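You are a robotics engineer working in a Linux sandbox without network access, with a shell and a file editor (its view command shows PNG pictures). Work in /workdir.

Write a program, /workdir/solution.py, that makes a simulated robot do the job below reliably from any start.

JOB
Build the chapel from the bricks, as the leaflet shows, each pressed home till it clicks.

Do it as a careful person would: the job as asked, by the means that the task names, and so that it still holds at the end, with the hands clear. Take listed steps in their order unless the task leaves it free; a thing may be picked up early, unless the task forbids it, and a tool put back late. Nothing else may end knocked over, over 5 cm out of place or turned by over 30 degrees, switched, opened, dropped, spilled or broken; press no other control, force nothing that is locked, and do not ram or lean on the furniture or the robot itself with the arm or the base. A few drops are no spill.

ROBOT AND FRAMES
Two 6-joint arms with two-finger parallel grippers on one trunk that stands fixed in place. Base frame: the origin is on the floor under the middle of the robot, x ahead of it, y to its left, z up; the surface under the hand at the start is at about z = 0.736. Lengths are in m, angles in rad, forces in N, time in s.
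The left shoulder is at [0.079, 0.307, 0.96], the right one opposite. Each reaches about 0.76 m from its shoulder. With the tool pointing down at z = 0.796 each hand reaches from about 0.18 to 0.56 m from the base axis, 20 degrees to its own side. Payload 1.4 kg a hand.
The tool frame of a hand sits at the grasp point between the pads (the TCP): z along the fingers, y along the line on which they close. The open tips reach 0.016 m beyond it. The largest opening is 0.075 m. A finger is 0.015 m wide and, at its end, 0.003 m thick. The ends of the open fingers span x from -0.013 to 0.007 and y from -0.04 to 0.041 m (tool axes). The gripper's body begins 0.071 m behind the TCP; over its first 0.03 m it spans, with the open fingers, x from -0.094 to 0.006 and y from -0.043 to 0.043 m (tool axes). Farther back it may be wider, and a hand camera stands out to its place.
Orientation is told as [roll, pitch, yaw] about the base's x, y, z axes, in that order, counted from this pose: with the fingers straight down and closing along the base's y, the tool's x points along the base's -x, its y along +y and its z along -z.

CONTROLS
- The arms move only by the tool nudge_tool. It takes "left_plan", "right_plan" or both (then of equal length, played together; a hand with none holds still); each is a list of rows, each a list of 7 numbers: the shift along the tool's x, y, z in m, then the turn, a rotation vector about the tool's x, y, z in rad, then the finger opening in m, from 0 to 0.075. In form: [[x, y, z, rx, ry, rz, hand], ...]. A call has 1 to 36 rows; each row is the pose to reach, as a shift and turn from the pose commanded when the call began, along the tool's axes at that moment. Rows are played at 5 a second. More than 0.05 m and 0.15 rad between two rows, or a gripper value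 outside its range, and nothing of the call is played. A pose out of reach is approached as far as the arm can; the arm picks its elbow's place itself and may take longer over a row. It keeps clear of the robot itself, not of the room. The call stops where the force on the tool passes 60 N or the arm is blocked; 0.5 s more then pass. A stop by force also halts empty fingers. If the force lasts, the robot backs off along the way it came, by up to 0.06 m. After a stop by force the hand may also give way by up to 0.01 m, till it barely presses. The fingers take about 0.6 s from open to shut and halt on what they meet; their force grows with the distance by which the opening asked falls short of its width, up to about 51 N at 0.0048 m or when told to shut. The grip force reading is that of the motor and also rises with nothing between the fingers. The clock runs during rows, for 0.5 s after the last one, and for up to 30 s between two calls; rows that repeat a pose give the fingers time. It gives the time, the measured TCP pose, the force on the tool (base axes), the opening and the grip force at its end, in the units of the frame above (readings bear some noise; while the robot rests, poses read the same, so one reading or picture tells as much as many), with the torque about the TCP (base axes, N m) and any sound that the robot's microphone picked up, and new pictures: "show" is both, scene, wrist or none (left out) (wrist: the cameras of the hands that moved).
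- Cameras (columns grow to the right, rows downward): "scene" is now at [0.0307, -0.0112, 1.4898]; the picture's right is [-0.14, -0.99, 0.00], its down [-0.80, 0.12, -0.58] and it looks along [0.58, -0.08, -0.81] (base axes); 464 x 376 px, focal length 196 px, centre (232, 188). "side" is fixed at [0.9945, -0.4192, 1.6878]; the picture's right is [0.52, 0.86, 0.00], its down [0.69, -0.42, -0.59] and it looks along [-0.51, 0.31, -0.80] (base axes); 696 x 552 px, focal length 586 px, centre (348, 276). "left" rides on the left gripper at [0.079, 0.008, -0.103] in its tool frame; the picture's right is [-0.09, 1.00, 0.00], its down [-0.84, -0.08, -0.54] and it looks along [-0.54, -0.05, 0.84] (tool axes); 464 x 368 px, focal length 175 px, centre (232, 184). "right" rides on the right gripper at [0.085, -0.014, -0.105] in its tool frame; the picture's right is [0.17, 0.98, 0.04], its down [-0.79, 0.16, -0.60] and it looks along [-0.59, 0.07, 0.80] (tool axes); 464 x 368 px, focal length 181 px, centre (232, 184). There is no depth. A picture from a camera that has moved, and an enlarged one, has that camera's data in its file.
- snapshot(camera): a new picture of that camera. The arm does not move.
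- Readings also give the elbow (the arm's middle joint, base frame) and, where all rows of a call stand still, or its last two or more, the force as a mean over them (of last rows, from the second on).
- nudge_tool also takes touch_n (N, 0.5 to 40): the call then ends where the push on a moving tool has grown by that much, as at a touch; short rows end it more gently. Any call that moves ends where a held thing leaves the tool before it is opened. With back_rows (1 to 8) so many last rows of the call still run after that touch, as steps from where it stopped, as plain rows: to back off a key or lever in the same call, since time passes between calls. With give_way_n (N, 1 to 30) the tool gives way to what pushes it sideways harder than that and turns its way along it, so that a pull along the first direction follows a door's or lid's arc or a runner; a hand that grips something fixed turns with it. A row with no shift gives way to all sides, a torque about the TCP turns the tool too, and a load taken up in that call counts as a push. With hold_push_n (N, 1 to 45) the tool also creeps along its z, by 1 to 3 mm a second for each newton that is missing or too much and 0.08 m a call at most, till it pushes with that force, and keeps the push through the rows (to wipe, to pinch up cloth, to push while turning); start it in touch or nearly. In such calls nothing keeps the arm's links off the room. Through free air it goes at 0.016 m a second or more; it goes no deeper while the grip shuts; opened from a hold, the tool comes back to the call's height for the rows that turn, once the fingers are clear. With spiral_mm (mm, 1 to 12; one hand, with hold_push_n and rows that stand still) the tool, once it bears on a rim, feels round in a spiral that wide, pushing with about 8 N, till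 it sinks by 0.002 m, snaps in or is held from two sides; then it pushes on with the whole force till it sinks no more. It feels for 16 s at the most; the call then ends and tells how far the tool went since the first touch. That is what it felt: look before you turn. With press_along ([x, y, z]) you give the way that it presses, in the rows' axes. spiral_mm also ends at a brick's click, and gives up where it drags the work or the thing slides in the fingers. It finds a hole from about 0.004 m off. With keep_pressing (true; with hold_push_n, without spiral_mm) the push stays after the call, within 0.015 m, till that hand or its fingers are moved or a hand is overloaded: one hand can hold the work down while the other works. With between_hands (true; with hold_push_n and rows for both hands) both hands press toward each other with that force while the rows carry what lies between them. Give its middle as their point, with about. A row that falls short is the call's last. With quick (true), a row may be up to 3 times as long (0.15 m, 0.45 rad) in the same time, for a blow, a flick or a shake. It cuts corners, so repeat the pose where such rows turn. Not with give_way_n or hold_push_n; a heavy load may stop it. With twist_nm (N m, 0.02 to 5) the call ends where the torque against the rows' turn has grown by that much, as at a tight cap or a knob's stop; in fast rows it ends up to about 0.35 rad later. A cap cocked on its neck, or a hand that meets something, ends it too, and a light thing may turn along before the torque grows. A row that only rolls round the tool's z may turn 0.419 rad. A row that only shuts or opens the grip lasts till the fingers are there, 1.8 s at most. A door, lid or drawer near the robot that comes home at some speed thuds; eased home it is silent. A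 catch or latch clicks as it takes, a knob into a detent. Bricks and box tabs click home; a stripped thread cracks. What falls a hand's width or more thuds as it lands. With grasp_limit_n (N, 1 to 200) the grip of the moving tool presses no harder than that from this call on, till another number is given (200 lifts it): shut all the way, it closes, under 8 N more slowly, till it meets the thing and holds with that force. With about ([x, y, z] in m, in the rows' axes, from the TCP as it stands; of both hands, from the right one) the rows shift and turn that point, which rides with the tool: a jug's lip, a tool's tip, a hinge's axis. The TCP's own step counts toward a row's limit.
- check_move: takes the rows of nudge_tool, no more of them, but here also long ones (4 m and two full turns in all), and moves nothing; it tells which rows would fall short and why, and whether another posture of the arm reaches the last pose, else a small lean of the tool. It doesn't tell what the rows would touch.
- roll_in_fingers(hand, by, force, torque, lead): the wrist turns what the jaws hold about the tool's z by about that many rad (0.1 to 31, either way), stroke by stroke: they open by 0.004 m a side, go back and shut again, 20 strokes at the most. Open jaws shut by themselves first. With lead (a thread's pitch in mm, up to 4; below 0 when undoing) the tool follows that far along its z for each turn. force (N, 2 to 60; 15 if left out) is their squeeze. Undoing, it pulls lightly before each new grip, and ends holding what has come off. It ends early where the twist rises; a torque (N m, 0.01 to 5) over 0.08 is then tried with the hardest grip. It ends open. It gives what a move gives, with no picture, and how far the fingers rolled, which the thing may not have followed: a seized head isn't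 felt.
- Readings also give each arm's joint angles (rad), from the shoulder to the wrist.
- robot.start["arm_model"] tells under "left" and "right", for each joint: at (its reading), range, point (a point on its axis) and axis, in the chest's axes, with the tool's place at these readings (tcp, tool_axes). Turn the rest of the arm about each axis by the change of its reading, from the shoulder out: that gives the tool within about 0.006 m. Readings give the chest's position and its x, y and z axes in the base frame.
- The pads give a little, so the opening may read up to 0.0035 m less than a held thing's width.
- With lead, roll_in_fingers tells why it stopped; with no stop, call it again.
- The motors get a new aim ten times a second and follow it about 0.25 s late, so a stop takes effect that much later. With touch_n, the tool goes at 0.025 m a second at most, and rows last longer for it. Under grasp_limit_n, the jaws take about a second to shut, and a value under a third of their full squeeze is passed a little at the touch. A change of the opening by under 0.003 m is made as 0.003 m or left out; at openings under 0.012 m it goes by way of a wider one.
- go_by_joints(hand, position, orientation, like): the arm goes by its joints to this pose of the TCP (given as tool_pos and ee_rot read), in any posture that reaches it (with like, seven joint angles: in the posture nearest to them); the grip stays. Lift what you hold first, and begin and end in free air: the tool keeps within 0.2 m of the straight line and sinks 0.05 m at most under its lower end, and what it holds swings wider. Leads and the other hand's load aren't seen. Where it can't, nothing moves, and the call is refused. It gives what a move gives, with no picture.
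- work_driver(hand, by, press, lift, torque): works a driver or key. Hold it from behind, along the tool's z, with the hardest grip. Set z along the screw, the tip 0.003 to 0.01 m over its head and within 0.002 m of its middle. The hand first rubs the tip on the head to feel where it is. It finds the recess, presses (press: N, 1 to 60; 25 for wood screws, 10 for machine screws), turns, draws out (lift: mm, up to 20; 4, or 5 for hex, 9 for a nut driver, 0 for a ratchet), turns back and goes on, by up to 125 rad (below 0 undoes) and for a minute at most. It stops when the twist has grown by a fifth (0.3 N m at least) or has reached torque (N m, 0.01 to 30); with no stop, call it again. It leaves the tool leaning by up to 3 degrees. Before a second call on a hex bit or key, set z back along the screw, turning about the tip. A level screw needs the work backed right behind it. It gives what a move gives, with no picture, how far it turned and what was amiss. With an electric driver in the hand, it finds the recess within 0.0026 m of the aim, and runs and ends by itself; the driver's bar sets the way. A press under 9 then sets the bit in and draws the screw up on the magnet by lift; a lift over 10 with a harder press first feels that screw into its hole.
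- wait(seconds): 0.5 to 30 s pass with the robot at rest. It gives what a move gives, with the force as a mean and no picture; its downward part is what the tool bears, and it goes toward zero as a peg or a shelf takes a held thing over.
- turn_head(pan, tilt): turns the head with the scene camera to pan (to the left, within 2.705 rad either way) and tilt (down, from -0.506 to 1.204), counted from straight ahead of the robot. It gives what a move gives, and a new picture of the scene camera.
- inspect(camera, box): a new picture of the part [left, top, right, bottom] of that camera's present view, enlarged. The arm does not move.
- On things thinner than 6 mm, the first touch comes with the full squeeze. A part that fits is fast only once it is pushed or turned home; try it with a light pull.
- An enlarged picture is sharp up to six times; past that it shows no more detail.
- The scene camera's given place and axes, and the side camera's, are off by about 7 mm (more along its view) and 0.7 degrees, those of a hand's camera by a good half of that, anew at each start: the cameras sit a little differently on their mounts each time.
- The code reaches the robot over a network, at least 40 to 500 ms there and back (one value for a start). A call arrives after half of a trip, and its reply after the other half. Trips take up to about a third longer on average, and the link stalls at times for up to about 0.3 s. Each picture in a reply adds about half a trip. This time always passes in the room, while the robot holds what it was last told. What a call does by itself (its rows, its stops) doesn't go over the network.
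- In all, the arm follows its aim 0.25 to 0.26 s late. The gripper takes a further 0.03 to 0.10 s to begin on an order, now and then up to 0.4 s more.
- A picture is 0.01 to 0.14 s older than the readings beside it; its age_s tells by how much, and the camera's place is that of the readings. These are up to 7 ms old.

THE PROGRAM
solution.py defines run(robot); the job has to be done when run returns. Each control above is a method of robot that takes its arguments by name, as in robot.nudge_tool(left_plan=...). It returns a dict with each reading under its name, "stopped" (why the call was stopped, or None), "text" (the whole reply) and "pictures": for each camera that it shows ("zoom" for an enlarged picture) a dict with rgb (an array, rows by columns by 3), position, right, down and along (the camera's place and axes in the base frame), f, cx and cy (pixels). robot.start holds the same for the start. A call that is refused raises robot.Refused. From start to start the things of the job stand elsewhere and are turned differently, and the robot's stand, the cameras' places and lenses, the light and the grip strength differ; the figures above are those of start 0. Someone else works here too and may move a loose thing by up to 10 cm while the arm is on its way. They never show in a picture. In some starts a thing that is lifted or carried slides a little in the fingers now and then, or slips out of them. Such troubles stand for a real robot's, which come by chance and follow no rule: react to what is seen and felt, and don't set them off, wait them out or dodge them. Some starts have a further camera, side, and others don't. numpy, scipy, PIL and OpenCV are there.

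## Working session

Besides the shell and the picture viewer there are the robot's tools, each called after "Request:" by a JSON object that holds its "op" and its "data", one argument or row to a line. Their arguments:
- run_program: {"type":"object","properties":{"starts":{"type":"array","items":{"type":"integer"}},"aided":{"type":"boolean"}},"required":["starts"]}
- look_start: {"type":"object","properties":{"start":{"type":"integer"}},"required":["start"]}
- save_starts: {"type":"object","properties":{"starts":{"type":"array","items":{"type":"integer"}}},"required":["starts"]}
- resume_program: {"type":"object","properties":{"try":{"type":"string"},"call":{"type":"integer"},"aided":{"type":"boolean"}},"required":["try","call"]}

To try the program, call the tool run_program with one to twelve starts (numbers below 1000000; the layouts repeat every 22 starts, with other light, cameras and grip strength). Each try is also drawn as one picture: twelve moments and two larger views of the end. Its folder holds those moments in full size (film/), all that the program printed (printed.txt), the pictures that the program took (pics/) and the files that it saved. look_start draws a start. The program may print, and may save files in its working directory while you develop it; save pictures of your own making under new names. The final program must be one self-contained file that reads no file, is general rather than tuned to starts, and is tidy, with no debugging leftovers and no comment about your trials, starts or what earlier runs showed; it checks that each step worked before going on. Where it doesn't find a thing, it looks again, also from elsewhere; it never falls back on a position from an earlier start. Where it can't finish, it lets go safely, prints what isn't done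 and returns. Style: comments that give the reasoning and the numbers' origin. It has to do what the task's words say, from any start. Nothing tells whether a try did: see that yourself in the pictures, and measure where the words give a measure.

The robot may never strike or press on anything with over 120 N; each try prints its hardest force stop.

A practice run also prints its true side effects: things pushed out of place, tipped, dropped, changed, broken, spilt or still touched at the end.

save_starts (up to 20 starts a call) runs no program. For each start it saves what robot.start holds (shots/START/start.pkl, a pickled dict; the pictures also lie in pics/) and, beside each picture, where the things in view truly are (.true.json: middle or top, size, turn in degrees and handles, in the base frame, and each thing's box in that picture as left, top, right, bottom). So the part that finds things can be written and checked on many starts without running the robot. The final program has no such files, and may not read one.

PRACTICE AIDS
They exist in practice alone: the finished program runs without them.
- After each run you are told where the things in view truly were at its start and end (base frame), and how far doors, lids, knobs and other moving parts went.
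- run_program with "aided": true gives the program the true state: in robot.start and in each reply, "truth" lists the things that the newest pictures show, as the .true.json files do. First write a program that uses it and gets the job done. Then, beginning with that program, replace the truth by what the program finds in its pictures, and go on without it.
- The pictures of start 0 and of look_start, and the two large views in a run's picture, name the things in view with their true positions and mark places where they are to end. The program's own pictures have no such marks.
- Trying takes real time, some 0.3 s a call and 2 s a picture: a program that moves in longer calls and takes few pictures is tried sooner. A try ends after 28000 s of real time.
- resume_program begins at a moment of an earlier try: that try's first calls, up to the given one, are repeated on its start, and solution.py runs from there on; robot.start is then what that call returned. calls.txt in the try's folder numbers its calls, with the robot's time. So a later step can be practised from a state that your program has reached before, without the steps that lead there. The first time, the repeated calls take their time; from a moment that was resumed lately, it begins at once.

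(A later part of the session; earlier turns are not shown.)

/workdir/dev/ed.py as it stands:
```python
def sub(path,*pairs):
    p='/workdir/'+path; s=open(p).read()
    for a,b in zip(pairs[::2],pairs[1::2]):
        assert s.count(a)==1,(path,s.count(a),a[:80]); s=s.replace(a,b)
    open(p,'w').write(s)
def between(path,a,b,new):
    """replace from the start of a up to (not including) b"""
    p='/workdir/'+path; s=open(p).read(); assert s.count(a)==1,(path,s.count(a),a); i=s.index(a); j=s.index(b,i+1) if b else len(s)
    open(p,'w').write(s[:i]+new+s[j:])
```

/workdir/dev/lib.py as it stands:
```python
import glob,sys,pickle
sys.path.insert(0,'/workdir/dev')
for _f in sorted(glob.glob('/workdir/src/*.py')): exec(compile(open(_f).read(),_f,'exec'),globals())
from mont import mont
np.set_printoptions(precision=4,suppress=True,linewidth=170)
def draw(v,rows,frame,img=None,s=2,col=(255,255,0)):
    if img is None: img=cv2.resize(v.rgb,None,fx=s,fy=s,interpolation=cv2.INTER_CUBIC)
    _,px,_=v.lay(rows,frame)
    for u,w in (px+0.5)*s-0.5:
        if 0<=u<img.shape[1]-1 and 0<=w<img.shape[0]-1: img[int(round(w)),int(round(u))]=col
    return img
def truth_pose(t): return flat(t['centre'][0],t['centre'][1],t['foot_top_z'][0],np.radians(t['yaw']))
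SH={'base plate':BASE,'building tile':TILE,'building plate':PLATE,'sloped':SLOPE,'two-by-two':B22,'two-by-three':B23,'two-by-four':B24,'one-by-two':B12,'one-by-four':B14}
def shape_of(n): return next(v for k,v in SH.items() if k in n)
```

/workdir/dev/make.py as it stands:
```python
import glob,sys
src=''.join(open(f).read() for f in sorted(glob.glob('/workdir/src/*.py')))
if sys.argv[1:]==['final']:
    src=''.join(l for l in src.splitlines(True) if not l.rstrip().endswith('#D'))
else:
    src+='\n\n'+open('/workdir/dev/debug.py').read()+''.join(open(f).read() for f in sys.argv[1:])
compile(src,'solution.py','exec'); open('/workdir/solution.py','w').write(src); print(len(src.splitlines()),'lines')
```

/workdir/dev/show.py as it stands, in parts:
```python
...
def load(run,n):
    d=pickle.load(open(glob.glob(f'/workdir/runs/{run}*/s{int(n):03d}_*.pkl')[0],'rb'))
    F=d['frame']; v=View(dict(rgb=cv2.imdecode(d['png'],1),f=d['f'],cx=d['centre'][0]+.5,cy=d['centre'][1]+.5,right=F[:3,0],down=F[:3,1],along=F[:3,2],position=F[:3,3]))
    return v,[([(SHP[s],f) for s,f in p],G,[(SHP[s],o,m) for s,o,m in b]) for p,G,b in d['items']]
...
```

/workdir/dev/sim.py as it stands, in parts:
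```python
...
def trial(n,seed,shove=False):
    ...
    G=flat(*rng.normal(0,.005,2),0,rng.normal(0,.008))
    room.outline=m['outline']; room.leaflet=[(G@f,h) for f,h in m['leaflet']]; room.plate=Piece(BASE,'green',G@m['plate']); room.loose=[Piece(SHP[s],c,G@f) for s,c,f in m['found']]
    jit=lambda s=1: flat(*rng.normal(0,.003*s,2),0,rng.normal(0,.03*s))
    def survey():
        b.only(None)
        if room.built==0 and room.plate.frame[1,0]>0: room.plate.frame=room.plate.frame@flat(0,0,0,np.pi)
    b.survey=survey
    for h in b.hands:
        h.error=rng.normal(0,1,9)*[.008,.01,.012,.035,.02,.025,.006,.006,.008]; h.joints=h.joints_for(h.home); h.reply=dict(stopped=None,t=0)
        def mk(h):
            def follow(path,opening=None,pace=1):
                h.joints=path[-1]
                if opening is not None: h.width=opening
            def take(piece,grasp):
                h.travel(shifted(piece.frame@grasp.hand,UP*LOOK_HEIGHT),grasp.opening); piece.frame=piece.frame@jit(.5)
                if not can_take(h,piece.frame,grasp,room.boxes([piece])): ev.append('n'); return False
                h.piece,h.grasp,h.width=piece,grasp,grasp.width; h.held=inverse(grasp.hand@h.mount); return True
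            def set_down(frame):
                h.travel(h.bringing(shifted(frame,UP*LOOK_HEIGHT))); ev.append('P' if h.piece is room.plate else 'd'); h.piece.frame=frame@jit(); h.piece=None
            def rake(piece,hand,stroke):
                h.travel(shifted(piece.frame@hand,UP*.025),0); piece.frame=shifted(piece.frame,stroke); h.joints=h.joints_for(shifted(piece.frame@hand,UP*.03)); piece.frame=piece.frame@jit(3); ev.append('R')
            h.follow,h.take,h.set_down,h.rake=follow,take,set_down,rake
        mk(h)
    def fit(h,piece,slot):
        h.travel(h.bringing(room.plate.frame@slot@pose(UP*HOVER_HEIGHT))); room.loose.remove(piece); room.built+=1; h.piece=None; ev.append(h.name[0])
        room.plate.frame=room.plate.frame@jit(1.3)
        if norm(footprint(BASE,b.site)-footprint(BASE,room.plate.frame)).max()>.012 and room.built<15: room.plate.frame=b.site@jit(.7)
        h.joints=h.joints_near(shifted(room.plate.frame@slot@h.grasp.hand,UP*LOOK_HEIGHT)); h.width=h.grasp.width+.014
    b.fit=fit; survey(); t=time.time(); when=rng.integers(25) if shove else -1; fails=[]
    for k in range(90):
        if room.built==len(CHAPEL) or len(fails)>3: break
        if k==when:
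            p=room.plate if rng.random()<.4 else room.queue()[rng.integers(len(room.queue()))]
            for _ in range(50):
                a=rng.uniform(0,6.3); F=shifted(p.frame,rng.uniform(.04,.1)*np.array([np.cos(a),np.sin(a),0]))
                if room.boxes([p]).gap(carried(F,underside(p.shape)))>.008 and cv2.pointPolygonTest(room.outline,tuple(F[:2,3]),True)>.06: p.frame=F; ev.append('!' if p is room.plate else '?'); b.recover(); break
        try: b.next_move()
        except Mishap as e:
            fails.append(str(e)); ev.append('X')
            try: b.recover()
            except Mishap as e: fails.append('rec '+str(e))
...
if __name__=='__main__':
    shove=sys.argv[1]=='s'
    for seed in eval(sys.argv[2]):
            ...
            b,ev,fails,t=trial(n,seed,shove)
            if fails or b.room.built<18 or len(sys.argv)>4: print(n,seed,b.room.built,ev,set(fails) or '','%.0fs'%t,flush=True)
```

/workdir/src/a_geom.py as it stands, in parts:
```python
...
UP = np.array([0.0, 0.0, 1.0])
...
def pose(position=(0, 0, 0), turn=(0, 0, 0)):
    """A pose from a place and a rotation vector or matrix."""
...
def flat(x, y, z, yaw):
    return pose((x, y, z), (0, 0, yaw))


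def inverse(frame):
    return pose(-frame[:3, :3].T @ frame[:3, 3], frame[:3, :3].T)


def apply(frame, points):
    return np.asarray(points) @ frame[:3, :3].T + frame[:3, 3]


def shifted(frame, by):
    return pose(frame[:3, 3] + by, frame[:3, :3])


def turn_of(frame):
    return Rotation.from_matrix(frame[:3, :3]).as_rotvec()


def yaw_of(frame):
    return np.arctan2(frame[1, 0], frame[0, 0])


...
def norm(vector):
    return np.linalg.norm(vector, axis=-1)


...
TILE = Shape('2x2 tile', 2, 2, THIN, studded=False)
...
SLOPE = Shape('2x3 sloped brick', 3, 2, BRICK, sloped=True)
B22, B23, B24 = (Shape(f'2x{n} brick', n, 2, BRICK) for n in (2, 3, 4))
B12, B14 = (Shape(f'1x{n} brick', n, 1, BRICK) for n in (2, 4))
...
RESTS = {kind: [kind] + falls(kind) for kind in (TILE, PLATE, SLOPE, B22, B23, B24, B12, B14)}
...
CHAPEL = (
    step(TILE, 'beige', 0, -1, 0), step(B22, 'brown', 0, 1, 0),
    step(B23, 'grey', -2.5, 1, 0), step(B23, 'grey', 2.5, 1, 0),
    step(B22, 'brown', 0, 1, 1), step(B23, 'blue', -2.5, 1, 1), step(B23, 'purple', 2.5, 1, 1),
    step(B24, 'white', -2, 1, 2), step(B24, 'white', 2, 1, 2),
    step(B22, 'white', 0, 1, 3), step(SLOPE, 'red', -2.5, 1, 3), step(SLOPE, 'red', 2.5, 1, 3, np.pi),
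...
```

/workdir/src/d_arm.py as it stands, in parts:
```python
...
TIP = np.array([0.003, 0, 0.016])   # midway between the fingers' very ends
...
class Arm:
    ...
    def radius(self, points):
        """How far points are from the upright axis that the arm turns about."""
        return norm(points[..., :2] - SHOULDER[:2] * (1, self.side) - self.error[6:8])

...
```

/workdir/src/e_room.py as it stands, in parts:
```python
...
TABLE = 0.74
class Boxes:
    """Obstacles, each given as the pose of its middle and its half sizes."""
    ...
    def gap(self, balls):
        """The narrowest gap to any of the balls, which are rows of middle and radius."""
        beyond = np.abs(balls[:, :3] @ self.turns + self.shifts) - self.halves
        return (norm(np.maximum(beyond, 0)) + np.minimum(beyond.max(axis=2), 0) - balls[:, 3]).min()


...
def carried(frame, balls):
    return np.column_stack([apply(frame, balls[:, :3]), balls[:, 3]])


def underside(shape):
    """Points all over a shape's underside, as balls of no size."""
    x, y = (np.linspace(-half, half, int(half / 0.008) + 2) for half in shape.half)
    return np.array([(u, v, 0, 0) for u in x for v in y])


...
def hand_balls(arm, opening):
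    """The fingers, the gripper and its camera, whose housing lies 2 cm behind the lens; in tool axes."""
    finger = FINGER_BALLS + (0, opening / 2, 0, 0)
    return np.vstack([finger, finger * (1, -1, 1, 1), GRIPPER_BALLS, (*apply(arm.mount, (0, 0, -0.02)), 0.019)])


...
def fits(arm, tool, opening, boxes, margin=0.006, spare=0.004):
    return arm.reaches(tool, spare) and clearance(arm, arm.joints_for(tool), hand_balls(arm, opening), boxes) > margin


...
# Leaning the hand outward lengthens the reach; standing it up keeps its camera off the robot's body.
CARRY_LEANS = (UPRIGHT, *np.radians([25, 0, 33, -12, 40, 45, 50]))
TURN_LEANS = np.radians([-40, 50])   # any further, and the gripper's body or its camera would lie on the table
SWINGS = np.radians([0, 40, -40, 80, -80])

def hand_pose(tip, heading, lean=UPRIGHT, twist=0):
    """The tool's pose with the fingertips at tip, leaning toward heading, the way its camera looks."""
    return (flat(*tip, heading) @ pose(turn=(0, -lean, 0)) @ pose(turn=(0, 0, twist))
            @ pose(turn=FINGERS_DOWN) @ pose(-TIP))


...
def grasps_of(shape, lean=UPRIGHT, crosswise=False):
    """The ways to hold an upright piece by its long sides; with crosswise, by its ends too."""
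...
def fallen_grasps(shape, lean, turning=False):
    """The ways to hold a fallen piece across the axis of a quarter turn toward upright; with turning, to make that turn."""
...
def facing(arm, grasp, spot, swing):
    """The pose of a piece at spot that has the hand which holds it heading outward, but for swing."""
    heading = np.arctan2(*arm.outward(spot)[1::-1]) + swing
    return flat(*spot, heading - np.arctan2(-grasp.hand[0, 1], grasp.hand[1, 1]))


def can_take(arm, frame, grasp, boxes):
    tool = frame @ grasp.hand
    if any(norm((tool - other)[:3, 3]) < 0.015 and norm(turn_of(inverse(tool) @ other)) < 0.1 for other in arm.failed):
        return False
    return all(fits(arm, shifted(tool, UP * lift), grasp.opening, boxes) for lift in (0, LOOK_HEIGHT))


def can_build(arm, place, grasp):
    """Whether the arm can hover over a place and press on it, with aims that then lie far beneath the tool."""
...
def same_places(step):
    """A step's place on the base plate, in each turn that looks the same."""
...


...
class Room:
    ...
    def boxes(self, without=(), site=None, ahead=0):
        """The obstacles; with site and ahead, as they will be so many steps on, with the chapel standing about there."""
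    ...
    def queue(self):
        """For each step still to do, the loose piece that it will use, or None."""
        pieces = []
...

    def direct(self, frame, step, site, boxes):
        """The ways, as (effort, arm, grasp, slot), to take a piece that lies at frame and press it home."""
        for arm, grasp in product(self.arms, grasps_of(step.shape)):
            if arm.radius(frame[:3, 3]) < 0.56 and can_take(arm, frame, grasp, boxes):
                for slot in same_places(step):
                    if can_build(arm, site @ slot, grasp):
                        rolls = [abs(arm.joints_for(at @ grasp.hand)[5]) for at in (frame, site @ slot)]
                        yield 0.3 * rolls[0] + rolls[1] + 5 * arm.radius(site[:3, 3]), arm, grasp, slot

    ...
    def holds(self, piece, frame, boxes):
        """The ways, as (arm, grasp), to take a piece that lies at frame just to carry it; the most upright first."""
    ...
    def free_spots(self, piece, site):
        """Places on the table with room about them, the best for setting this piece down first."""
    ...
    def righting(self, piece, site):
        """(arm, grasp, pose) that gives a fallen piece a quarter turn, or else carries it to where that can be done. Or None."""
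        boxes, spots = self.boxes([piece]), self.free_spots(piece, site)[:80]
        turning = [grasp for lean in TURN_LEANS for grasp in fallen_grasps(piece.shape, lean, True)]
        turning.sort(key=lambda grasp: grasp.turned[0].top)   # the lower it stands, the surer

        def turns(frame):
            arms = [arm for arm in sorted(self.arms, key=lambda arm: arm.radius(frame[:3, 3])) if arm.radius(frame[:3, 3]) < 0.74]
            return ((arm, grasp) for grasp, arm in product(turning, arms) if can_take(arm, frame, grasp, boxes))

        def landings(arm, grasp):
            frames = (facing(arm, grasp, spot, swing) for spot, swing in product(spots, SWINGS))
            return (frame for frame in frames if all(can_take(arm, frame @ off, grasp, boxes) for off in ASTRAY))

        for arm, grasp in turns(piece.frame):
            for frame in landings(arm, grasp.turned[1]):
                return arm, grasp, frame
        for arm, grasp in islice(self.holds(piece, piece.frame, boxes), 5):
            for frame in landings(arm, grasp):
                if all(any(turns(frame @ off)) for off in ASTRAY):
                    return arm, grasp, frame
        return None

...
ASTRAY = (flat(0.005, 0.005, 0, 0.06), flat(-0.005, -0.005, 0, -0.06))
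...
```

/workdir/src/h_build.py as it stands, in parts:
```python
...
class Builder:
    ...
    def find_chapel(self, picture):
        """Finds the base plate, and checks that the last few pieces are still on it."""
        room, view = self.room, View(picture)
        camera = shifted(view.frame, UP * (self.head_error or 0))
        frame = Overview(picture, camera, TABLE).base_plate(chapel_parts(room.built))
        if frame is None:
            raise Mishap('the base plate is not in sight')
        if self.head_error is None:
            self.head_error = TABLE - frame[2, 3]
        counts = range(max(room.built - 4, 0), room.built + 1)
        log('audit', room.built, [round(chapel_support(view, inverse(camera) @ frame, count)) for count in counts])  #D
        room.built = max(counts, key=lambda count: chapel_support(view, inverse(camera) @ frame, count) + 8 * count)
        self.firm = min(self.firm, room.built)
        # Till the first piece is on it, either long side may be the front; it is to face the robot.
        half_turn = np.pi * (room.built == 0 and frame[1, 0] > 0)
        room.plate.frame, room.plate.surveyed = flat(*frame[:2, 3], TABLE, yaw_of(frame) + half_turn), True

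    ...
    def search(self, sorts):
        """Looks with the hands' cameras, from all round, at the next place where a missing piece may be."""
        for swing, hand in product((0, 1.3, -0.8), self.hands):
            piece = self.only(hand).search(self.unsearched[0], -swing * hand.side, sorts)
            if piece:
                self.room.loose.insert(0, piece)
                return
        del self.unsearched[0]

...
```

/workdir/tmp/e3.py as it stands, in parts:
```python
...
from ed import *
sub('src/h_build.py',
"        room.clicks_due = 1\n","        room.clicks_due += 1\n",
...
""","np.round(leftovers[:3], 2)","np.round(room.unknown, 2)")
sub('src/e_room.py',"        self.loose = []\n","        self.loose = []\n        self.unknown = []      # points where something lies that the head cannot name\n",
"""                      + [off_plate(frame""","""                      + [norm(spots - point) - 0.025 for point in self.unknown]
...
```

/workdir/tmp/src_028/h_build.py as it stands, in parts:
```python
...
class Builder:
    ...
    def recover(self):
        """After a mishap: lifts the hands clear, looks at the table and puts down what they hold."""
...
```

View /workdir/tmp/a.png

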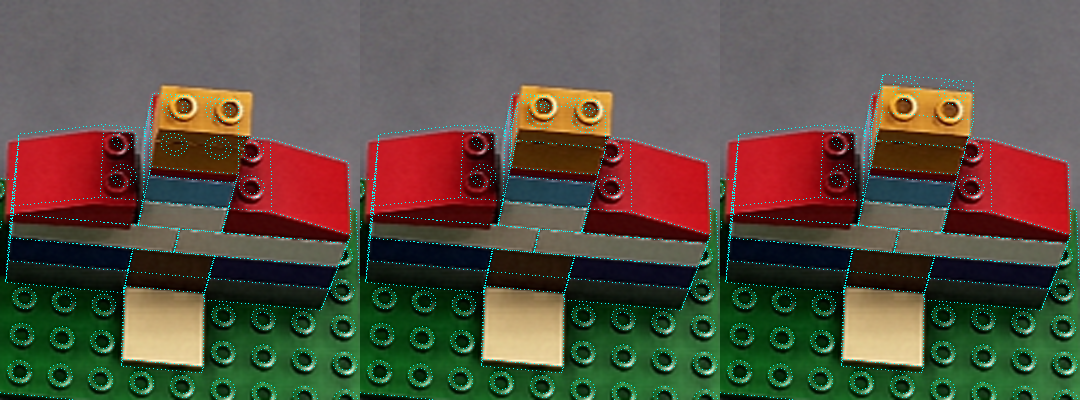

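```bash
cd /workdir; cat > tmp/e4.py <<'E'
import sys; sys.path.insert(0,'dev')
from ed import *
sub('src/h_build.py',", count) + 8 * count)",", count))",
"""            if piece:
                self.room.loose.insert(0, piece)
                return
""","""            if piece and self.room.is_in_place(piece):   # it has dropped onto its own studs, and only needs pressing
                self.room.built, self.room.clicks_due = self.room.built + 1, 1
            elif piece:
                self.room.loose.insert(0, piece)
            if piece:
                return
""")
sub('src/e_room.py','''    def direct(self''','''    def is_in_place(self, piece):
        step = CHAPEL[self.built]
        offsets = [inverse(self.plate.frame @ slot) @ piece.frame for slot in same_places(step)]
        return (piece.shape, piece.colour) == step[:2] and any(
            norm(off[:3, 3]) < 0.0025 and norm(turn_of(off)) < 0.05 for off in offsets)

    def direct(self''')
sub('dev/sim.py',"h.held=inverse(grasp.hand@h.mount); return True","""h.held=inverse(grasp.hand@h.mount)
                if grasp.turned: piece.shape,h.grasp=grasp.turned; h.held=inverse(h.grasp.hand@h.mount); ev.append('T')
                return True""",
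"h.piece.frame=frame@jit();","h.piece.frame=frame@jit(); h.piece.perched=False;",
"    b.fit=fit;","    b.make_firm=lambda:setattr(b,'firm',room.built); b.recover=b.look_again; b.fit=fit;",
"        if k==when:\n","""        if k==when and shove=='f':
            p=room.queue()[0]; sh=RESTS[p.shape.kind][rng.choice([1,1,rng.integers(1,len(RESTS[p.shape.kind]))])]
            for _ in range(500):
                F=flat(*(p.frame[:2,3]+(room.plate.frame-p.frame)[:2,3]*rng.random()+rng.normal(0,.04,2)),TABLE,rng.uniform(0,6.3))
                if room.boxes([p]).gap(carried(shifted(F,UP*.002),underside(sh)))>.002 and F[0,3]>.2: p.frame,p.shape=F,sh; ev.append('F'); b.fell=p; b.recover(); break
        elif k==when:
""","shove=sys.argv[1]=='s'","shove=sys.argv[1] if sys.argv[1] in 'sf' else False",
"set(fails) or '',","set(fails) or '',(b.fell.shape.name,b.fell.frame[:2,3]) if fails and shove=='f' else '',")
E
python3 tmp/e4.py; (timeout 550 python3 dev/sim.py f "[0]" "range(11)" v > tmp/s1.txt 2>&1 &  timeout 550 python3 dev/sim.py f "[0]" "range(11,22)" v > tmp/s2.txt 2>&1; wait); cat tmp/s1.txt tmp/s2.txt | cut -c1-220
```

```text
0 0 0 FXX {'rec the right arm stopped short: None', 'the right arm stopped short: None'} ('2x2 tile[180   0]', array([ 0.476 , -0.1348])) 2s
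1 0 0 XFX {'the left arm stopped short: None', 'rec the left arm stopped short: None'} ('2x2 tile[180   0]', array([ 0.4061, -0.1235])) 3s
Traceback (most recent call last):
  File "/workdir/dev/sim.py", line 64, in <module>
    if fails or b.room.built<18 or len(sys.argv)>4: print(n,seed,b.room.built,ev,set(fails) or '',(b.fell.shape.name,b.fell.frame[:2,3]) if fails and shove=='f' else '','%.0fs'%t,flush=True)
                                                                                                   ^^^^^^
AttributeError: 'Builder' object has no attribute 'fell'
Traceback (most recent call last):
  File "/workdir/dev/sim.py", line 64, in <module>
    if fails or b.room.built<18 or len(sys.argv)>4: print(n,seed,b.room.built,ev,set(fails) or '',(b.fell.shape.name,b.fell.frame[:2,3]) if fails and shove=='f' else '','%.0fs'%t,flush=True)
                                                                                                   ^^^^^^
AttributeError: 'Builder' object has no attribute 'fell'
```

```bash
cd /workdir; sed -i "s/h.reply=dict(stopped=None,t=0)/h.reply=dict(stopped=None,t=0); h.aim=h.joints/; s/if fails and shove=='f'/if fails and hasattr(b,'fell')/; s/def set_down(frame):/def set_down(frame,just_surveyed=0):/" dev/sim.py; (timeout 550 python3 dev/sim.py f "[0]" "range(11)" v > tmp/s1.txt 2>&1 &  timeout 550 python3 dev/sim.py f "[0]" "range(11,22)" v > tmp/s2.txt 2>&1; wait); cat tmp/s1.txt tmp/s2.txt | cut -c1-220
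```

```text
0 0 18 FddPTddTdddddrllrrrlrrrrlrrllll   4s
1 0 18 dFPTdTddddddddrdlrrrllrrrllrrllrl   5s
2 0 18 PdddddllllFdTdTdlrlrrdllrllllrr   4s
3 0 0 dFPTdddddddddddddddddddddddddddddddddddddddddddddddddddddddddddddddddddddddddddddddddddddddd   11s
4 0 18 PnddddddddFdTddTddrlllrlllrlllrlrlll   4s
5 0 18 dPdddddRdrrrlrlrFdTdTdrlrlrrrllll   4s
6 0 10 PddddddrlrlFTddddddddddddddddddddddddddddddddddddddddddddddddddddddddddddddTdllrlrl   9s
7 0 18 dPdddddddddlrlrlFTdTdrlllllrrrlrll   4s
8 0 18 dndPdddddddRdFdTddTdrrllrrrrrlrllrlrrr   5s
9 0 18 PdddddrrrFdTdrrrlrrlrrlrlrrl   4s
10 0 18 dPdddddrrrFddddTdlrlrllrrrlrrlll   4s
11 0 18 dPdFTdTdnddddddRdRdrrlrlrlrlrlrrrllll   4s
12 0 18 dPddddddlldllFTddTdlrlrrllllrrrlr   4s
13 0 18 dPdddddRdFTdTdlrrrrlrlrllrrrnlrlr   4s
14 0 0 dPddddFTdddddddddddddddddddddddddddddddddddddddddddddddddddddddddddddddddddddddddddddddddddd   10s
15 0 18 dPddddrlrrFdTdTdrrrrllrrlrrlll   4s
16 0 18 PdddddndRdFdTddTdRdrrlrlrrlrrllrrrrrr   4s
17 0 0 PddddddddRFTdddddddddddddddddddddddddddddddddddddddddddddddddddddddddddddddddddddddddddddddd   15s
18 0 18 PddddddrrrlrFdTddTdrrrrrrrlrllll   4s
19 0 18 PddddddrrrrrlFTddTdrrllllrrrlrr   4s
20 0 0 dPddddFdTddddddddddddddddddddddddddddddddddddddddddddddddddddddddddddddddddddddddddddddddddd   10s
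21 0 18 dFdPTdTddddddddlllrrllrrrrllrrlrl   5s
```

```bash
cd /workdir; cat > tmp/g1.py <<'E'
import sys; sys.path.insert(0,'dev')
from sim import *
b=Builder(R)
for k in RESTS:
  for sh in RESTS[k][1:]:
    s=''
    for lean in TURN_LEANS:
      seen=set()
      for g in fallen_grasps(sh,lean,True):
        low=lambda g,h:(lambda B:(B[:,2]-B[:,3]).min()*1000)(carried(g.hand,hand_balls(h,g.opening)))
        t=f' | {np.degrees(lean):.0f} w{g.width*1000:.0f} top{g.turned[0].top*1000:.0f} tip {apply(g.hand,TIP)[2]*1000:.0f}>{apply(g.turned[1].hand,TIP)[2]*1000:.0f} low {min(low(g,h) for h in b.hands):.0f}>{min(low(g.turned[1],h) for h in b.hands):.0f}'
        if t not in seen: s+=t; seen.add(t)
    if k in(TILE,SLOPE,B12,B24): print(sh.name,s)
for n in range(8):
    try: st=pickle.load(open(f'shots/{n}/start.pkl','rb'))
    except Exception: continue
    class Q: start=st
    print(n,[(h.mount[:3,3]*1000).round() for h in Builder(Q).hands])
E
python3 tmp/g1.py
```

```text
2x2 tile[180   0]  | -40 w32 top32 tip 4>17 low 0>14 | 50 w32 top32 tip 5>17 low 2>13
2x2 tile[90  0]  | -40 w32 top6 tip 17>2 low 13>-1 | 50 w32 top6 tip 17>2 low 14>-2
2x3 sloped brick[   0 -155]  | -40 w51 top32 tip 4>17 low 0>14 | 50 w51 top32 tip 5>17 low 2>13
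2x3 sloped brick[90  0]  | -40 w48 top23 tip 17>2 low 13>-1 | 50 w48 top23 tip 17>2 low 14>-2
2x3 sloped brick[-90   0]  | -40 w48 top23 tip 17>2 low 13>-1 | 50 w48 top23 tip 17>2 low 14>-2
2x3 sloped brick[ 0 90]  | -40 w32 top23 tip 33>2 low 29>-1 | 50 w32 top23 tip 33>2 low 30>-2
2x4 brick[180   0]  | -40 w64 top32 tip 8>17 low 4>14 | -40 w32 top64 tip 8>49 low 4>46 | 50 w64 top32 tip 8>17 low 6>13 | 50 w32 top64 tip 8>49 low 6>45
2x4 brick[90  0]  | -40 w64 top23 tip 17>8 low 13>6 | 50 w64 top23 tip 17>8 low 14>4
2x4 brick[ 0 90]  | -40 w32 top23 tip 49>8 low 45>6 | 50 w32 top23 tip 49>8 low 46>4
1x2 brick[180   0]  | -40 w32 top16 tip 8>7 low 4>4 | -40 w16 top32 tip 8>17 low 4>14 | 50 w32 top16 tip 8>7 low 6>3 | 50 w16 top32 tip 8>17 low 6>13
1x2 brick[90  0]  | -40 w32 top23 tip 7>8 low 3>6 | 50 w32 top23 tip 7>8 low 4>4
1x2 brick[ 0 90]  | -40 w16 top23 tip 17>8 low 13>6 | 50 w16 top23 tip 17>8 low 14>4
0 [array([  78.,    7., -103.]), array([  85.,  -14., -105.])]
1 [array([  85.,    4., -106.]), array([  83.,   -3., -107.])]
2 [array([  82.,    3., -105.]), array([  86.,   -6., -107.])]
3 [array([  86.,    7., -108.]), array([  78.,   -8., -105.])]
4 [array([  82.,    4., -107.]), array([  84.,   -8., -106.])]
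5 [array([  85.,    2., -105.]), array([  84.,   -3., -107.])]
6 [array([  82.,    6., -103.]), array([  77.,   -8., -103.])]
7 [array([  81.,    2., -107.]), array([  89.,   -6., -108.])]
```

```bash
cd /workdir; cat > tmp/g2.py <<'E'
import sys; sys.path.insert(0,'dev')
from sim import *
b=Builder(R); h=b.hands[0]; B=Boxes([(pose((0.5, 0, TABLE - 0.112)), (1, 1, 0.1))])
for r in np.arange(.2,.66,.04):
    print('%.2f'%r,'   '.join(''.join('#' if all(fits(h,hand_pose((.06+r,.3,TABLE+z),np.radians(s),np.radians(l)),.06,B) for z in(.01,.05)) else '.' for s in range(0,181,10)) for l in(-40,-30,50)))
E
python3 tmp/g2.py
```

```text
0.20 ###########........   ###########........   .......#...........
0.24 #############......   ##############.....   ......##...........
0.28 ...###########.....   ##############.....   ...######..........
0.32 .....#########.....   ..############.....   #########..........
0.36 .......#######.....   .....#########.....   #########..........
0.40 ........#####......   ......#######......   ##########.........
0.44 ........#####......   ........#####......   ##########.........
0.48 .........####......   .........####......   ##########.........
0.52 ..........###......   ..........###......   #########..........
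0.56 ...........##......   ...........##......   ########...........
0.60 ............#......   ...................   #######............
0.64 ...................   ...................   #####..............
```

```bash
cd /workdir; cat > tmp/e5.py <<'E'
import sys; sys.path.insert(0,'dev')
from ed import *
sub('src/e_room.py',"[0, 40, -40, 80, -80]","[0, 40, -40, 80, -80, 110, -110]")
between('src/e_room.py',"        def turns(frame):","        for arm, grasp in islice(self.holds(piece, piece.frame, boxes), 5)",'''        def landings(arm, grasp):
            frames = (facing(arm, grasp, spot, swing) for spot in spots[arm.radius(spots) < 0.51][:60] for swing in SWINGS)
            return (frame for frame in frames if all(can_take(arm, frame @ off, grasp, boxes) for off in ASTRAY))

        def turns(frame):
            return ((arm, grasp, end) for arm, grasp, end in plans if can_take(arm, frame, grasp, boxes))

        arms = sorted(self.arms, key=lambda arm: arm.radius(piece.frame[:3, 3]))
        plans = [(arm, grasp, end) for grasp, arm in product(turning, arms) for end in islice(landings(arm, grasp.turned[1]), 1)]
        for plan in turns(piece.frame):
            return plan
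''')
sub('src/e_room.py',"self.free_spots(piece, site)[:80]","self.free_spots(piece, site)")
E
python3 tmp/e5.py; (timeout 550 python3 dev/sim.py f "[0,1,2,3]" "range(11)" v > tmp/s1.txt 2>&1 &  timeout 550 python3 dev/sim.py f "[0,1,2,3]" "range(11,22)" v > tmp/s2.txt 2>&1; wait); cat tmp/s1.txt tmp/s2.txt | awk '$3<18 || /X/ || length($4)>42' | cut -c1-220; cat tmp/s?.txt | wc -l
```

```text
0 3 18 dFnXddPTdddddrllrrrlrrrrrrrllll {'the base plate cannot be taken'} ('2x2 tile', array([ 0.4363, -0.1813])) 7s
21 1 6 ddPddndddllFTdTdrrrrXXXX {'the purple 2x3 brick is out of reach'} ('2x3 brick', array([ 0.3613, -0.3768])) 13s
88
```

```bash
cd /workdir; cat > tmp/g3.py <<'E'
import sys; sys.path.insert(0,'dev')
from sim import *
b,ev,f,t=trial(21,1,'f'); r=b.room; p=r.queue()[0]; B=r.boxes([p])
print(p.frame[:2,3],np.degrees(yaw_of(p.frame)),[(o.name,apply(inverse(p.frame),o.frame[:3,3])) for o in r.loose if 0<norm((o.frame-p.frame)[:3,3])<.12])
print(len(list(r.holds(p,p.frame,B))),r.plate.frame[:2,3],np.degrees(yaw_of(r.plate.frame)),[any(can_build(a,r.plate.frame@s,g) for s in same_places(CHAPEL[6]) for g in grasps_of(B23)) for a in r.arms])
S=r.free_spots(p,r.plate.frame); S=S[r.arms[0].radius(S)<.51]; print(len(S),S[:8,:2],[(o.name,o.frame[:2,3].round(2).tolist()) for o in r.loose])
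E
python3 tmp/g3.py
```

```text
[0.2081 0.1578] 17.72453056290234 []
0 [ 0.3276 -0.0211] -89.20524331588068 [True, True]
136 [[0.3  0.16]
 [0.28 0.16]
 [0.3  0.18]
 [0.32 0.14]
 [0.32 0.16]
 [0.26 0.16]
 [0.3  0.14]
 [0.28 0.14]] [('red 2x4 brick', [0.45, 0.33]), ('white 2x4 brick', [0.44, -0.2]), ('white 2x4 brick', [0.54, -0.19]), ('purple 2x3 brick', [0.21, 0.16]), ('yellow 1x4 brick', [0.56, -0.36]), ('grey 2x2 brick', [0.54, -0.27]), ('white 2x2 brick', [0.47, -0.28]), ('red 2x2 plate', [0.37, -0.27]), ('light blue 2x2 brick', [0.57, 0.41]), ('red 2x3 sloped brick', [0.45, -0.43]), ('red 2x3 sloped brick', [0.56, 0.24]), ('yellow 1x2 brick', [0.4, 0.2]), ('yellow 1x2 brick', [0.49, 0.21]), ('yellow 1x2 brick', [0.48, 0.44])]
```

```bash
cd /workdir; sed -i 's/np.radians(\[25, 0, 33, -12, 40, 45, 50\])/np.radians([25, 0, 33, -12, 40, -25, 45, 50])/' src/e_room.py; python3 dev/sim.py f "[1]" "[21]" v; (timeout 550 python3 dev/sim.py s "[4,5,6,7]" "range(11)" > tmp/s1.txt 2>&1 &  timeout 550 python3 dev/sim.py s "[4,5,6,7]" "range(11,22)" > tmp/s2.txt 2>&1; wait); cat tmp/s1.txt tmp/s2.txt | cut -c1-220; python3 dev/make.py dev/exp7.py
```

```text
21 1 18 ddPddnddddlrFTddTdlrrrlrrrrllrllrl   4s
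8 5 18 ddPddddddRdR!dddrrllrXPdrrrrlrllrrrrr {'the blue 2x3 brick is out of reach'}  8s
11 5 18 dXPddddddRdRdrddr?lrlrlrrrlrrrllll {'the base plate cannot be taken'}  6s
2550 lines
```

Request:
{"op": "run_program", "data": {
  "starts": [9,24,32,15],
  "aided": true
}}

```text
start 9: the program ran to its end; ended at 2009 s after 872 calls; force stops 0; side effects: none; picture: runs/034_start9/film.png
truly, at the start (base frame, m): green base plate middle [0.348, -0.049, 0.738], turned -143.0 degrees; beige two-by-two building tile middle [0.487, -0.59, 0.736], turned 22.0 degrees; brown two-by-two brick middle [0.379, -0.338, 0.744], turned -71.0 degrees; grey two-by-three brick middle [0.205, -0.486, 0.744], turned 105.0 degrees; grey two-by-three brick middle [0.515, -0.32, 0.744], turned -63.0 degrees; blue two-by-three brick middle [0.601, -0.212, 0.744], turned 157.0 degrees; brown two-by-two brick middle [0.264, -0.384, 0.744], turned 81.0 degrees; purple two-by-three brick middle [0.463, 0.018, 0.744], turned 2.0 degrees; white two-by-four brick middle [0.34, -0.447, 0.744], turned 64.0 degrees; white two-by-four brick middle [0.437, -0.123, 0.744], turned 91.0 degrees; red two-by-three sloped brick middle [0.668, 0.009, 0.744], turned -71.0 degrees; white two-by-two brick middle [0.509, 0.308, 0.744], turned -172.0 degrees; red two-by-three sloped brick middle [0.517, -0.166, 0.744], turned -137.0 degrees; light blue two-by-two brick middle [0.57, 0.055, 0.744], turned -92.0 degrees; red two-by-two building plate middle [0.545, -0.512, 0.738], turned 109.0 degrees; yellow one-by-two brick middle [0.362, 0.248, 0.744], turned -18.0 degrees
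truly, at the end (base frame, m): green base plate middle [0.358, -0.033, 0.738], turned -90.0 degrees; beige two-by-two building tile middle [0.342, -0.033, 0.742], turned 90.0 degrees; brown two-by-two brick middle [0.374, -0.033, 0.751], turned 90.0 degrees; grey two-by-three brick middle [0.374, -0.073, 0.751], turned 90.0 degrees; grey two-by-three brick middle [0.374, 0.007, 0.751], turned 90.0 degrees; blue two-by-three brick middle [0.601, -0.212, 0.744], turned 157.0 degrees; brown two-by-two brick middle [0.369, -0.011, 0.774], turned -59.0 degrees; purple two-by-three brick middle [0.463, 0.018, 0.744], turned 2.0 degrees; white two-by-four brick middle [0.34, -0.447, 0.744], turned 64.0 degrees; white two-by-four brick middle [0.401, -0.213, 0.744], turned 15.0 degrees; red two-by-three sloped brick middle [0.461, 0.148, 0.744], turned -41.0 degrees; white two-by-two brick middle [0.509, 0.308, 0.744], turned -172.0 degrees; red two-by-three sloped brick middle [0.501, -0.156, 0.744], turned -82.0 degrees; light blue two-by-two brick middle [0.42, 0.343, 0.744], turned -83.0 degrees; red two-by-two building plate middle [0.545, -0.512, 0.738], turned 109.0 degrees; yellow one-by-two brick middle [0.362, 0.248, 0.744], turned -18.0 degrees
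Looking again: the beige 2x2 tile slipped out of the right hand
Looking again: the right hand does not settle on the beige 2x2 tile
Looking again: the brown 2x2 brick slipped out of the right hand
Looking again: the grey 2x3 brick slipped out of the right hand
Looking again: the grey 2x3 brick slipped out of the right hand
Looking again: the brown 2x2 brick slipped out of the right hand
Looking again: the brown 2x2 brick is not where it was seen
Looking again: the brown 2x2 brick is not where it was seen
Looking again: the brown 2x2 brick is not where it was seen
Looking again: the brown 2x2 brick is not where it was seen
Looking again: the brown 2x2 brick is not where it was seen
Looking again: the brown 2x2 brick is not where it was seen
Looking again: the brown 2x2 brick is not where it was seen
Looking again: the brown 2x2 brick is not where it was seen
Looking again: the brown 2x2 brick is not where it was seen
Looking again: the brown 2x2 brick is not where it was seen
Looking again: the brown 2x2 brick is not where it was seen
Looking again: the brown 2x2 brick is not where it was seen
Looking again: the brown 2x2 brick is not where it was seen
Looking again: the brown 2x2 brick is not where it was seen
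Looking again: the brown 2x2 brick is not where it was seen
Looking again: the brown 2x2 brick is not where it was seen
Not done: brown 2x2 brick, blue 2x3 brick, purple 2x3 brick, white 2x4 brick, white 2x4 brick, white 2x2 brick, red 2x3 sloped brick, red 2x3 sloped brick, light blue 2x2 brick, red 2x2 plate, yellow 1x2 brick, yellow 1x2 brick, yellow 1x4 brick, yellow 1x2 brick

start 24: the program ran to its end; ended at 4198 s after 1942 calls; force stops 0; side effects: none; picture: runs/034_start24/film.png
truly, at the start (base frame, m): green base plate middle [0.422, 0.015, 0.751], turned 93.0 degrees; beige two-by-two building tile middle [0.564, 0.038, 0.749], turned 155.0 degrees; brown two-by-two brick middle [0.277, -0.092, 0.758], turned -11.0 degrees; grey two-by-three brick middle [0.365, 0.496, 0.758], turned 149.0 degrees; grey two-by-three brick middle [0.455, 0.299, 0.758], turned -98.0 degrees; blue two-by-three brick middle [0.449, -0.345, 0.758], turned -74.0 degrees; brown two-by-two brick middle [0.585, 0.241, 0.758], turned 98.0 degrees; purple two-by-three brick middle [0.605, -0.029, 0.758], turned -139.0 degrees; white two-by-four brick middle [0.374, -0.386, 0.758], turned -137.0 degrees; white two-by-four brick middle [0.515, -0.149, 0.758], turned -159.0 degrees; red two-by-three sloped brick middle [0.453, 0.447, 0.758], turned -108.0 degrees; white two-by-two brick middle [0.618, 0.079, 0.758], turned -164.0 degrees; red two-by-three sloped brick middle [0.542, -0.312, 0.758], turned -173.0 degrees; light blue two-by-two brick middle [0.543, 0.094, 0.758], turned -66.0 degrees; red two-by-two building plate middle [0.285, -0.153, 0.751], turned 72.0 degrees; yellow one-by-two brick middle [0.309, -0.251, 0.758], turned -97.0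 degrees
truly, at the end (base frame, m): green base plate middle [0.419, -0.144, 0.751], turned 95.0 degrees; beige two-by-two building tile middle [0.403, -0.145, 0.755], turned 5.0 degrees; brown two-by-two brick middle [0.435, -0.142, 0.764], turned 5.0 degrees; grey two-by-three brick middle [0.439, -0.182, 0.764], turned 95.0 degrees; grey two-by-three brick middle [0.432, -0.103, 0.764], turned 95.0 degrees; blue two-by-three brick middle [0.432, -0.103, 0.783], turned 95.0 degrees; brown two-by-two brick middle [0.435, -0.143, 0.783], turned -85.0 degrees; purple two-by-three brick middle [0.439, -0.182, 0.783], turned 95.0 degrees; white two-by-four brick middle [0.438, -0.174, 0.802], turned -85.0 degrees; white two-by-four brick middle [0.432, -0.111, 0.802], turned -85.0 degrees; red two-by-three sloped brick middle [0.306, 0.102, 0.758], turned 141.0 degrees; white two-by-two brick middle [0.435, -0.143, 0.822], turned -175.0 degrees; red two-by-three sloped brick middle [0.432, -0.114, 0.835], turned 96.0 degrees; light blue two-by-two brick middle [0.407, 0.024, 0.758], turned -129.0 degrees; red two-by-two building plate middle [0.285, -0.153, 0.751], turned 72.0 degrees; yellow one-by-two brick middle [0.309, -0.251, 0.758], turned -97.0 degrees
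Looking again: the beige 2x2 tile slipped out of the left hand
Looking again: the beige 2x2 tile is not where it was seen
Looking again: the brown 2x2 brick slipped out of the left hand
Looking again: the brown 2x2 brick slipped out of the left hand
Looking again: the brown 2x2 brick is not where it was seen
Looking again: the brown 2x2 brick is not where it was seen
Looking again: the brown 2x2 brick is not where it was seen
Looking again: the brown 2x2 brick is not where it was seen
Looking again: the brown 2x2 brick is not where it was seen
Looking again: the brown 2x2 brick is not where it was seen
Looking again: the brown 2x2 brick slipped out of the right hand
Looking again: the blue 2x3 brick slipped out of the right hand
Looking again: the blue 2x3 brick is not where it was seen
Looking again: the blue 2x3 brick slipped out of the left hand
Looking again: the purple 2x3 brick slipped out of the right hand
Looking again: the white 2x2 brick slipped out of the left hand
Looking again: the red 2x3 sloped brick slipped out of the right hand
Looking again: the red 2x3 sloped brick is not where it was seen
Looking again: the red 2x3 sloped brick slipped out of the left hand
Looking again: the chapel has shifted out of reach
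Looking again: the red 2x3 sloped brick is not where it was seen
Looking again: the red 2x3 sloped brick is not where it was seen
Looking again: the yellow 1x4 brick is not where it was seen
Looking again: the yellow 1x4 brick is not where it was seen
Looking again: the yellow 1x4 brick is not where it was seen
Looking again: the yellow 1x4 brick is not where it was seen
Looking again: the yellow 1x4 brick is not where it was seen
Looking again: the yellow 1x4 brick is not where it was seen
Looking again: the yellow 1x4 brick is not where it was seen
Looking again: the yellow 1x4 brick is not where it was seen
Not done: red 2x3 sloped brick, red 2x3 sloped brick, light blue 2x2 brick, red 2x2 plate, yellow 1x2 brick, yellow 1x2 brick, yellow 1x4 brick, yellow 1x2 brick

start 32: the program ran to its end; ended at 2607 s after 1272 calls; force stops 0; side effects: none; picture: runs/034_start32/film.png
truly, at the start (base frame, m): green base plate middle [0.457, -0.04, 0.746], turned 95.0 degrees; beige two-by-two building tile middle [0.576, -0.09, 0.744], turned -27.0 degrees; brown two-by-two brick middle [0.487, -0.418, 0.753], turned 171.0 degrees; grey two-by-three brick middle [0.559, -0.152, 0.753], turned -11.0 degrees; grey two-by-three brick middle [0.491, 0.201, 0.753], turned -124.0 degrees; blue two-by-three brick middle [0.594, 0.267, 0.753], turned -92.0 degrees; brown two-by-two brick middle [0.36, 0.111, 0.753], turned -10.0 degrees; purple two-by-three brick middle [0.37, -0.174, 0.753], turned -152.0 degrees; white two-by-four brick middle [0.462, 0.283, 0.753], turned -41.0 degrees; white two-by-four brick middle [0.338, 0.012, 0.753], turned 113.0 degrees; red two-by-three sloped brick middle [0.696, -0.13, 0.753], turned 19.0 degrees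; white two-by-two brick middle [0.258, 0.186, 0.753], turned -169.0 degrees; red two-by-three sloped brick middle [0.486, -0.342, 0.753], turned 161.0 degrees; light blue two-by-two brick middle [0.4, 0.193, 0.753], turned -169.0 degrees; red two-by-two building plate middle [0.666, -0.223, 0.746], turned 40.0 degrees; yellow one-by-two brick middle [0.307, 0.345, 0.753], turned 13.0 degrees
truly, at the end (base frame, m): green base plate middle [0.343, -0.019, 0.746], turned 89.0 degrees; beige two-by-two building tile middle [0.327, -0.018, 0.751], turned -1.0 degrees; brown two-by-two brick middle [0.359, -0.019, 0.778], turned -91.0 degrees; grey two-by-three brick middle [0.36, 0.021, 0.759], turned 89.0 degrees; grey two-by-three brick middle [0.358, -0.059, 0.759], turned 89.0 degrees; blue two-by-three brick middle [0.36, 0.021, 0.778], turned -91.0 degrees; brown two-by-two brick middle [0.359, -0.019, 0.759], turned -91.0 degrees; purple two-by-three brick middle [0.358, -0.059, 0.778], turned 89.0 degrees; white two-by-four brick middle [0.36, 0.013, 0.798], turned -91.0 degrees; white two-by-four brick middle [0.359, -0.051, 0.798], turned 89.0 degrees; red two-by-three sloped brick middle [0.36, 0.021, 0.817], turned 89.0 degrees; white two-by-two brick middle [0.359, -0.019, 0.817], turned 179.0 degrees; red two-by-three sloped brick middle [0.358, -0.059, 0.817], turned -91.0 degrees; light blue two-by-two brick middle [0.195, -0.037, 0.753], turned -172.0 degrees; red two-by-two building plate middle [0.536, -0.353, 0.746], turned -7.0 degrees; yellow one-by-two brick middle [0.375, 0.342, 0.753], turned -81.0 degrees
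Looking again: the grey 2x3 brick slipped out of the right hand
Looking again: the blue 2x3 brick slipped out of the left hand
Looking again: the purple 2x3 brick slipped out of the right hand
Looking again: the red 2x3 sloped brick slipped out of the right hand
Looking again: the red 2x3 sloped brick is not where it was seen
Looking again: the red 2x3 sloped brick is not where it was seen
Looking again: the red 2x3 sloped brick is not where it was seen
Looking again: the light blue 2x2 brick slipped out of the left hand
Looking again: the light blue 2x2 brick is not where it was seen
Looking again: the light blue 2x2 brick is not where it was seen
Looking again: the light blue 2x2 brick is out of reach
Looking again: the light blue 2x2 brick is not where it was seen
Looking again: the light blue 2x2 brick is not where it was seen
Looking again: the light blue 2x2 brick is not where it was seen
Looking again: the light blue 2x2 brick is not where it was seen
Looking again: the light blue 2x2 brick is out of reach
Looking again: the light blue 2x2 brick is not where it was seen
Looking again: the light blue 2x2 brick is not where it was seen
Looking again: the light blue 2x2 brick is out of reach
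Looking again: the light blue 2x2 brick is not where it was seen
Not done: light blue 2x2 brick, red 2x2 plate, yellow 1x2 brick, yellow 1x2 brick, yellow 1x4 brick, yellow 1x2 brick

start 15: the program ran to its end; ended at 4375 s after 1981 calls; force stops 0; side effects: none; picture: runs/034_start15/film.png
truly, at the start (base frame, m): green base plate middle [0.464, -0.041, 0.737], turned 66.0 degrees; beige two-by-two building tile middle [0.555, -0.111, 0.735], turned -108.0 degrees; brown two-by-two brick middle [0.595, 0.039, 0.743], turned 71.0 degrees; grey two-by-three brick middle [0.313, -0.415, 0.743], turned 46.0 degrees; grey two-by-three brick middle [0.367, -0.256, 0.743], turned -26.0 degrees; blue two-by-three brick middle [0.522, -0.329, 0.743], turned 64.0 degrees; brown two-by-two brick middle [0.305, -0.042, 0.743], turned 112.0 degrees; purple two-by-three brick middle [0.488, -0.184, 0.743], turned -170.0 degrees; white two-by-four brick middle [0.303, 0.308, 0.743], turned -41.0 degrees; white two-by-four brick middle [0.628, -0.024, 0.743], turned -173.0 degrees; red two-by-three sloped brick middle [0.364, -0.341, 0.743], turned 76.0 degrees; white two-by-two brick middle [0.609, 0.217, 0.743], turned -113.0 degrees; red two-by-three sloped brick middle [0.618, -0.219, 0.743], turned -63.0 degrees; light blue two-by-two brick middle [0.467, 0.121, 0.743], turned 77.0 degrees; red two-by-two building plate middle [0.624, -0.138, 0.737], turned -168.0 degrees; yellow one-by-two brick middle [0.543, -0.051, 0.743], turned -116.0 degrees
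truly, at the end (base frame, m): green base plate middle [0.327, -0.011, 0.737], turned 120.0 degrees; beige two-by-two building tile middle [0.313, -0.019, 0.741], turned 30.0 degrees; brown two-by-two brick middle [0.341, -0.002, 0.769], turned 30.0 degrees; grey two-by-three brick middle [0.361, -0.037, 0.75], turned 120.0 degrees; grey two-by-three brick middle [0.32, 0.032, 0.75], turned 120.0 degrees; blue two-by-three brick middle [0.32, 0.032, 0.769], turned 120.0 degrees; brown two-by-two brick middle [0.341, -0.002, 0.75], turned -60.0 degrees; purple two-by-three brick middle [0.361, -0.037, 0.769], turned 120.0 degrees; white two-by-four brick middle [0.357, -0.03, 0.788], turned -60.0 degrees; white two-by-four brick middle [0.325, 0.025, 0.788], turned 120.0 degrees; red two-by-three sloped brick middle [0.321, 0.032, 0.808], turned 120.0 degrees; white two-by-two brick middle [0.341, -0.002, 0.807], turned -150.0 degrees; red two-by-three sloped brick middle [0.361, -0.037, 0.807], turned -60.0 degrees; light blue two-by-two brick middle [0.341, -0.003, 0.827], turned 30.0 degrees; red two-by-two building plate middle [0.371, 0.015, 0.742], turned -60.0 degrees; yellow one-by-two brick middle [0.543, -0.051, 0.743], turned -116.0 degrees
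Looking again: the brown 2x2 brick slipped out of the right hand
Looking again: the grey 2x3 brick slipped out of the right hand
Looking again: the blue 2x3 brick slipped out of the right hand
Looking again: the blue 2x3 brick is not where it was seen
Looking again: the purple 2x3 brick slipped out of the right hand
Looking again: the red 2x3 sloped brick slipped out of the right hand
Looking again: the red 2x2 plate slipped out of the right hand
Looking again: the red 2x2 plate is not where it was seen
Looking again: the red 2x2 plate is not where it was seen
Looking again: the red 2x2 plate is not where it was seen
Looking again: the red 2x2 plate is not where it was seen
Looking again: the red 2x2 plate is not where it was seen
Looking again: the red 2x2 plate is not where it was seen
Looking again: the red 2x2 plate is not where it was seen
Looking again: the red 2x2 plate is not where it was seen
Looking again: the red 2x2 plate is not where it was seen
Looking again: the red 2x2 plate is not where it was seen
Not done: red 2x2 plate, yellow 1x2 brick, yellow 1x2 brick, yellow 1x4 brick, yellow 1x2 brick
```

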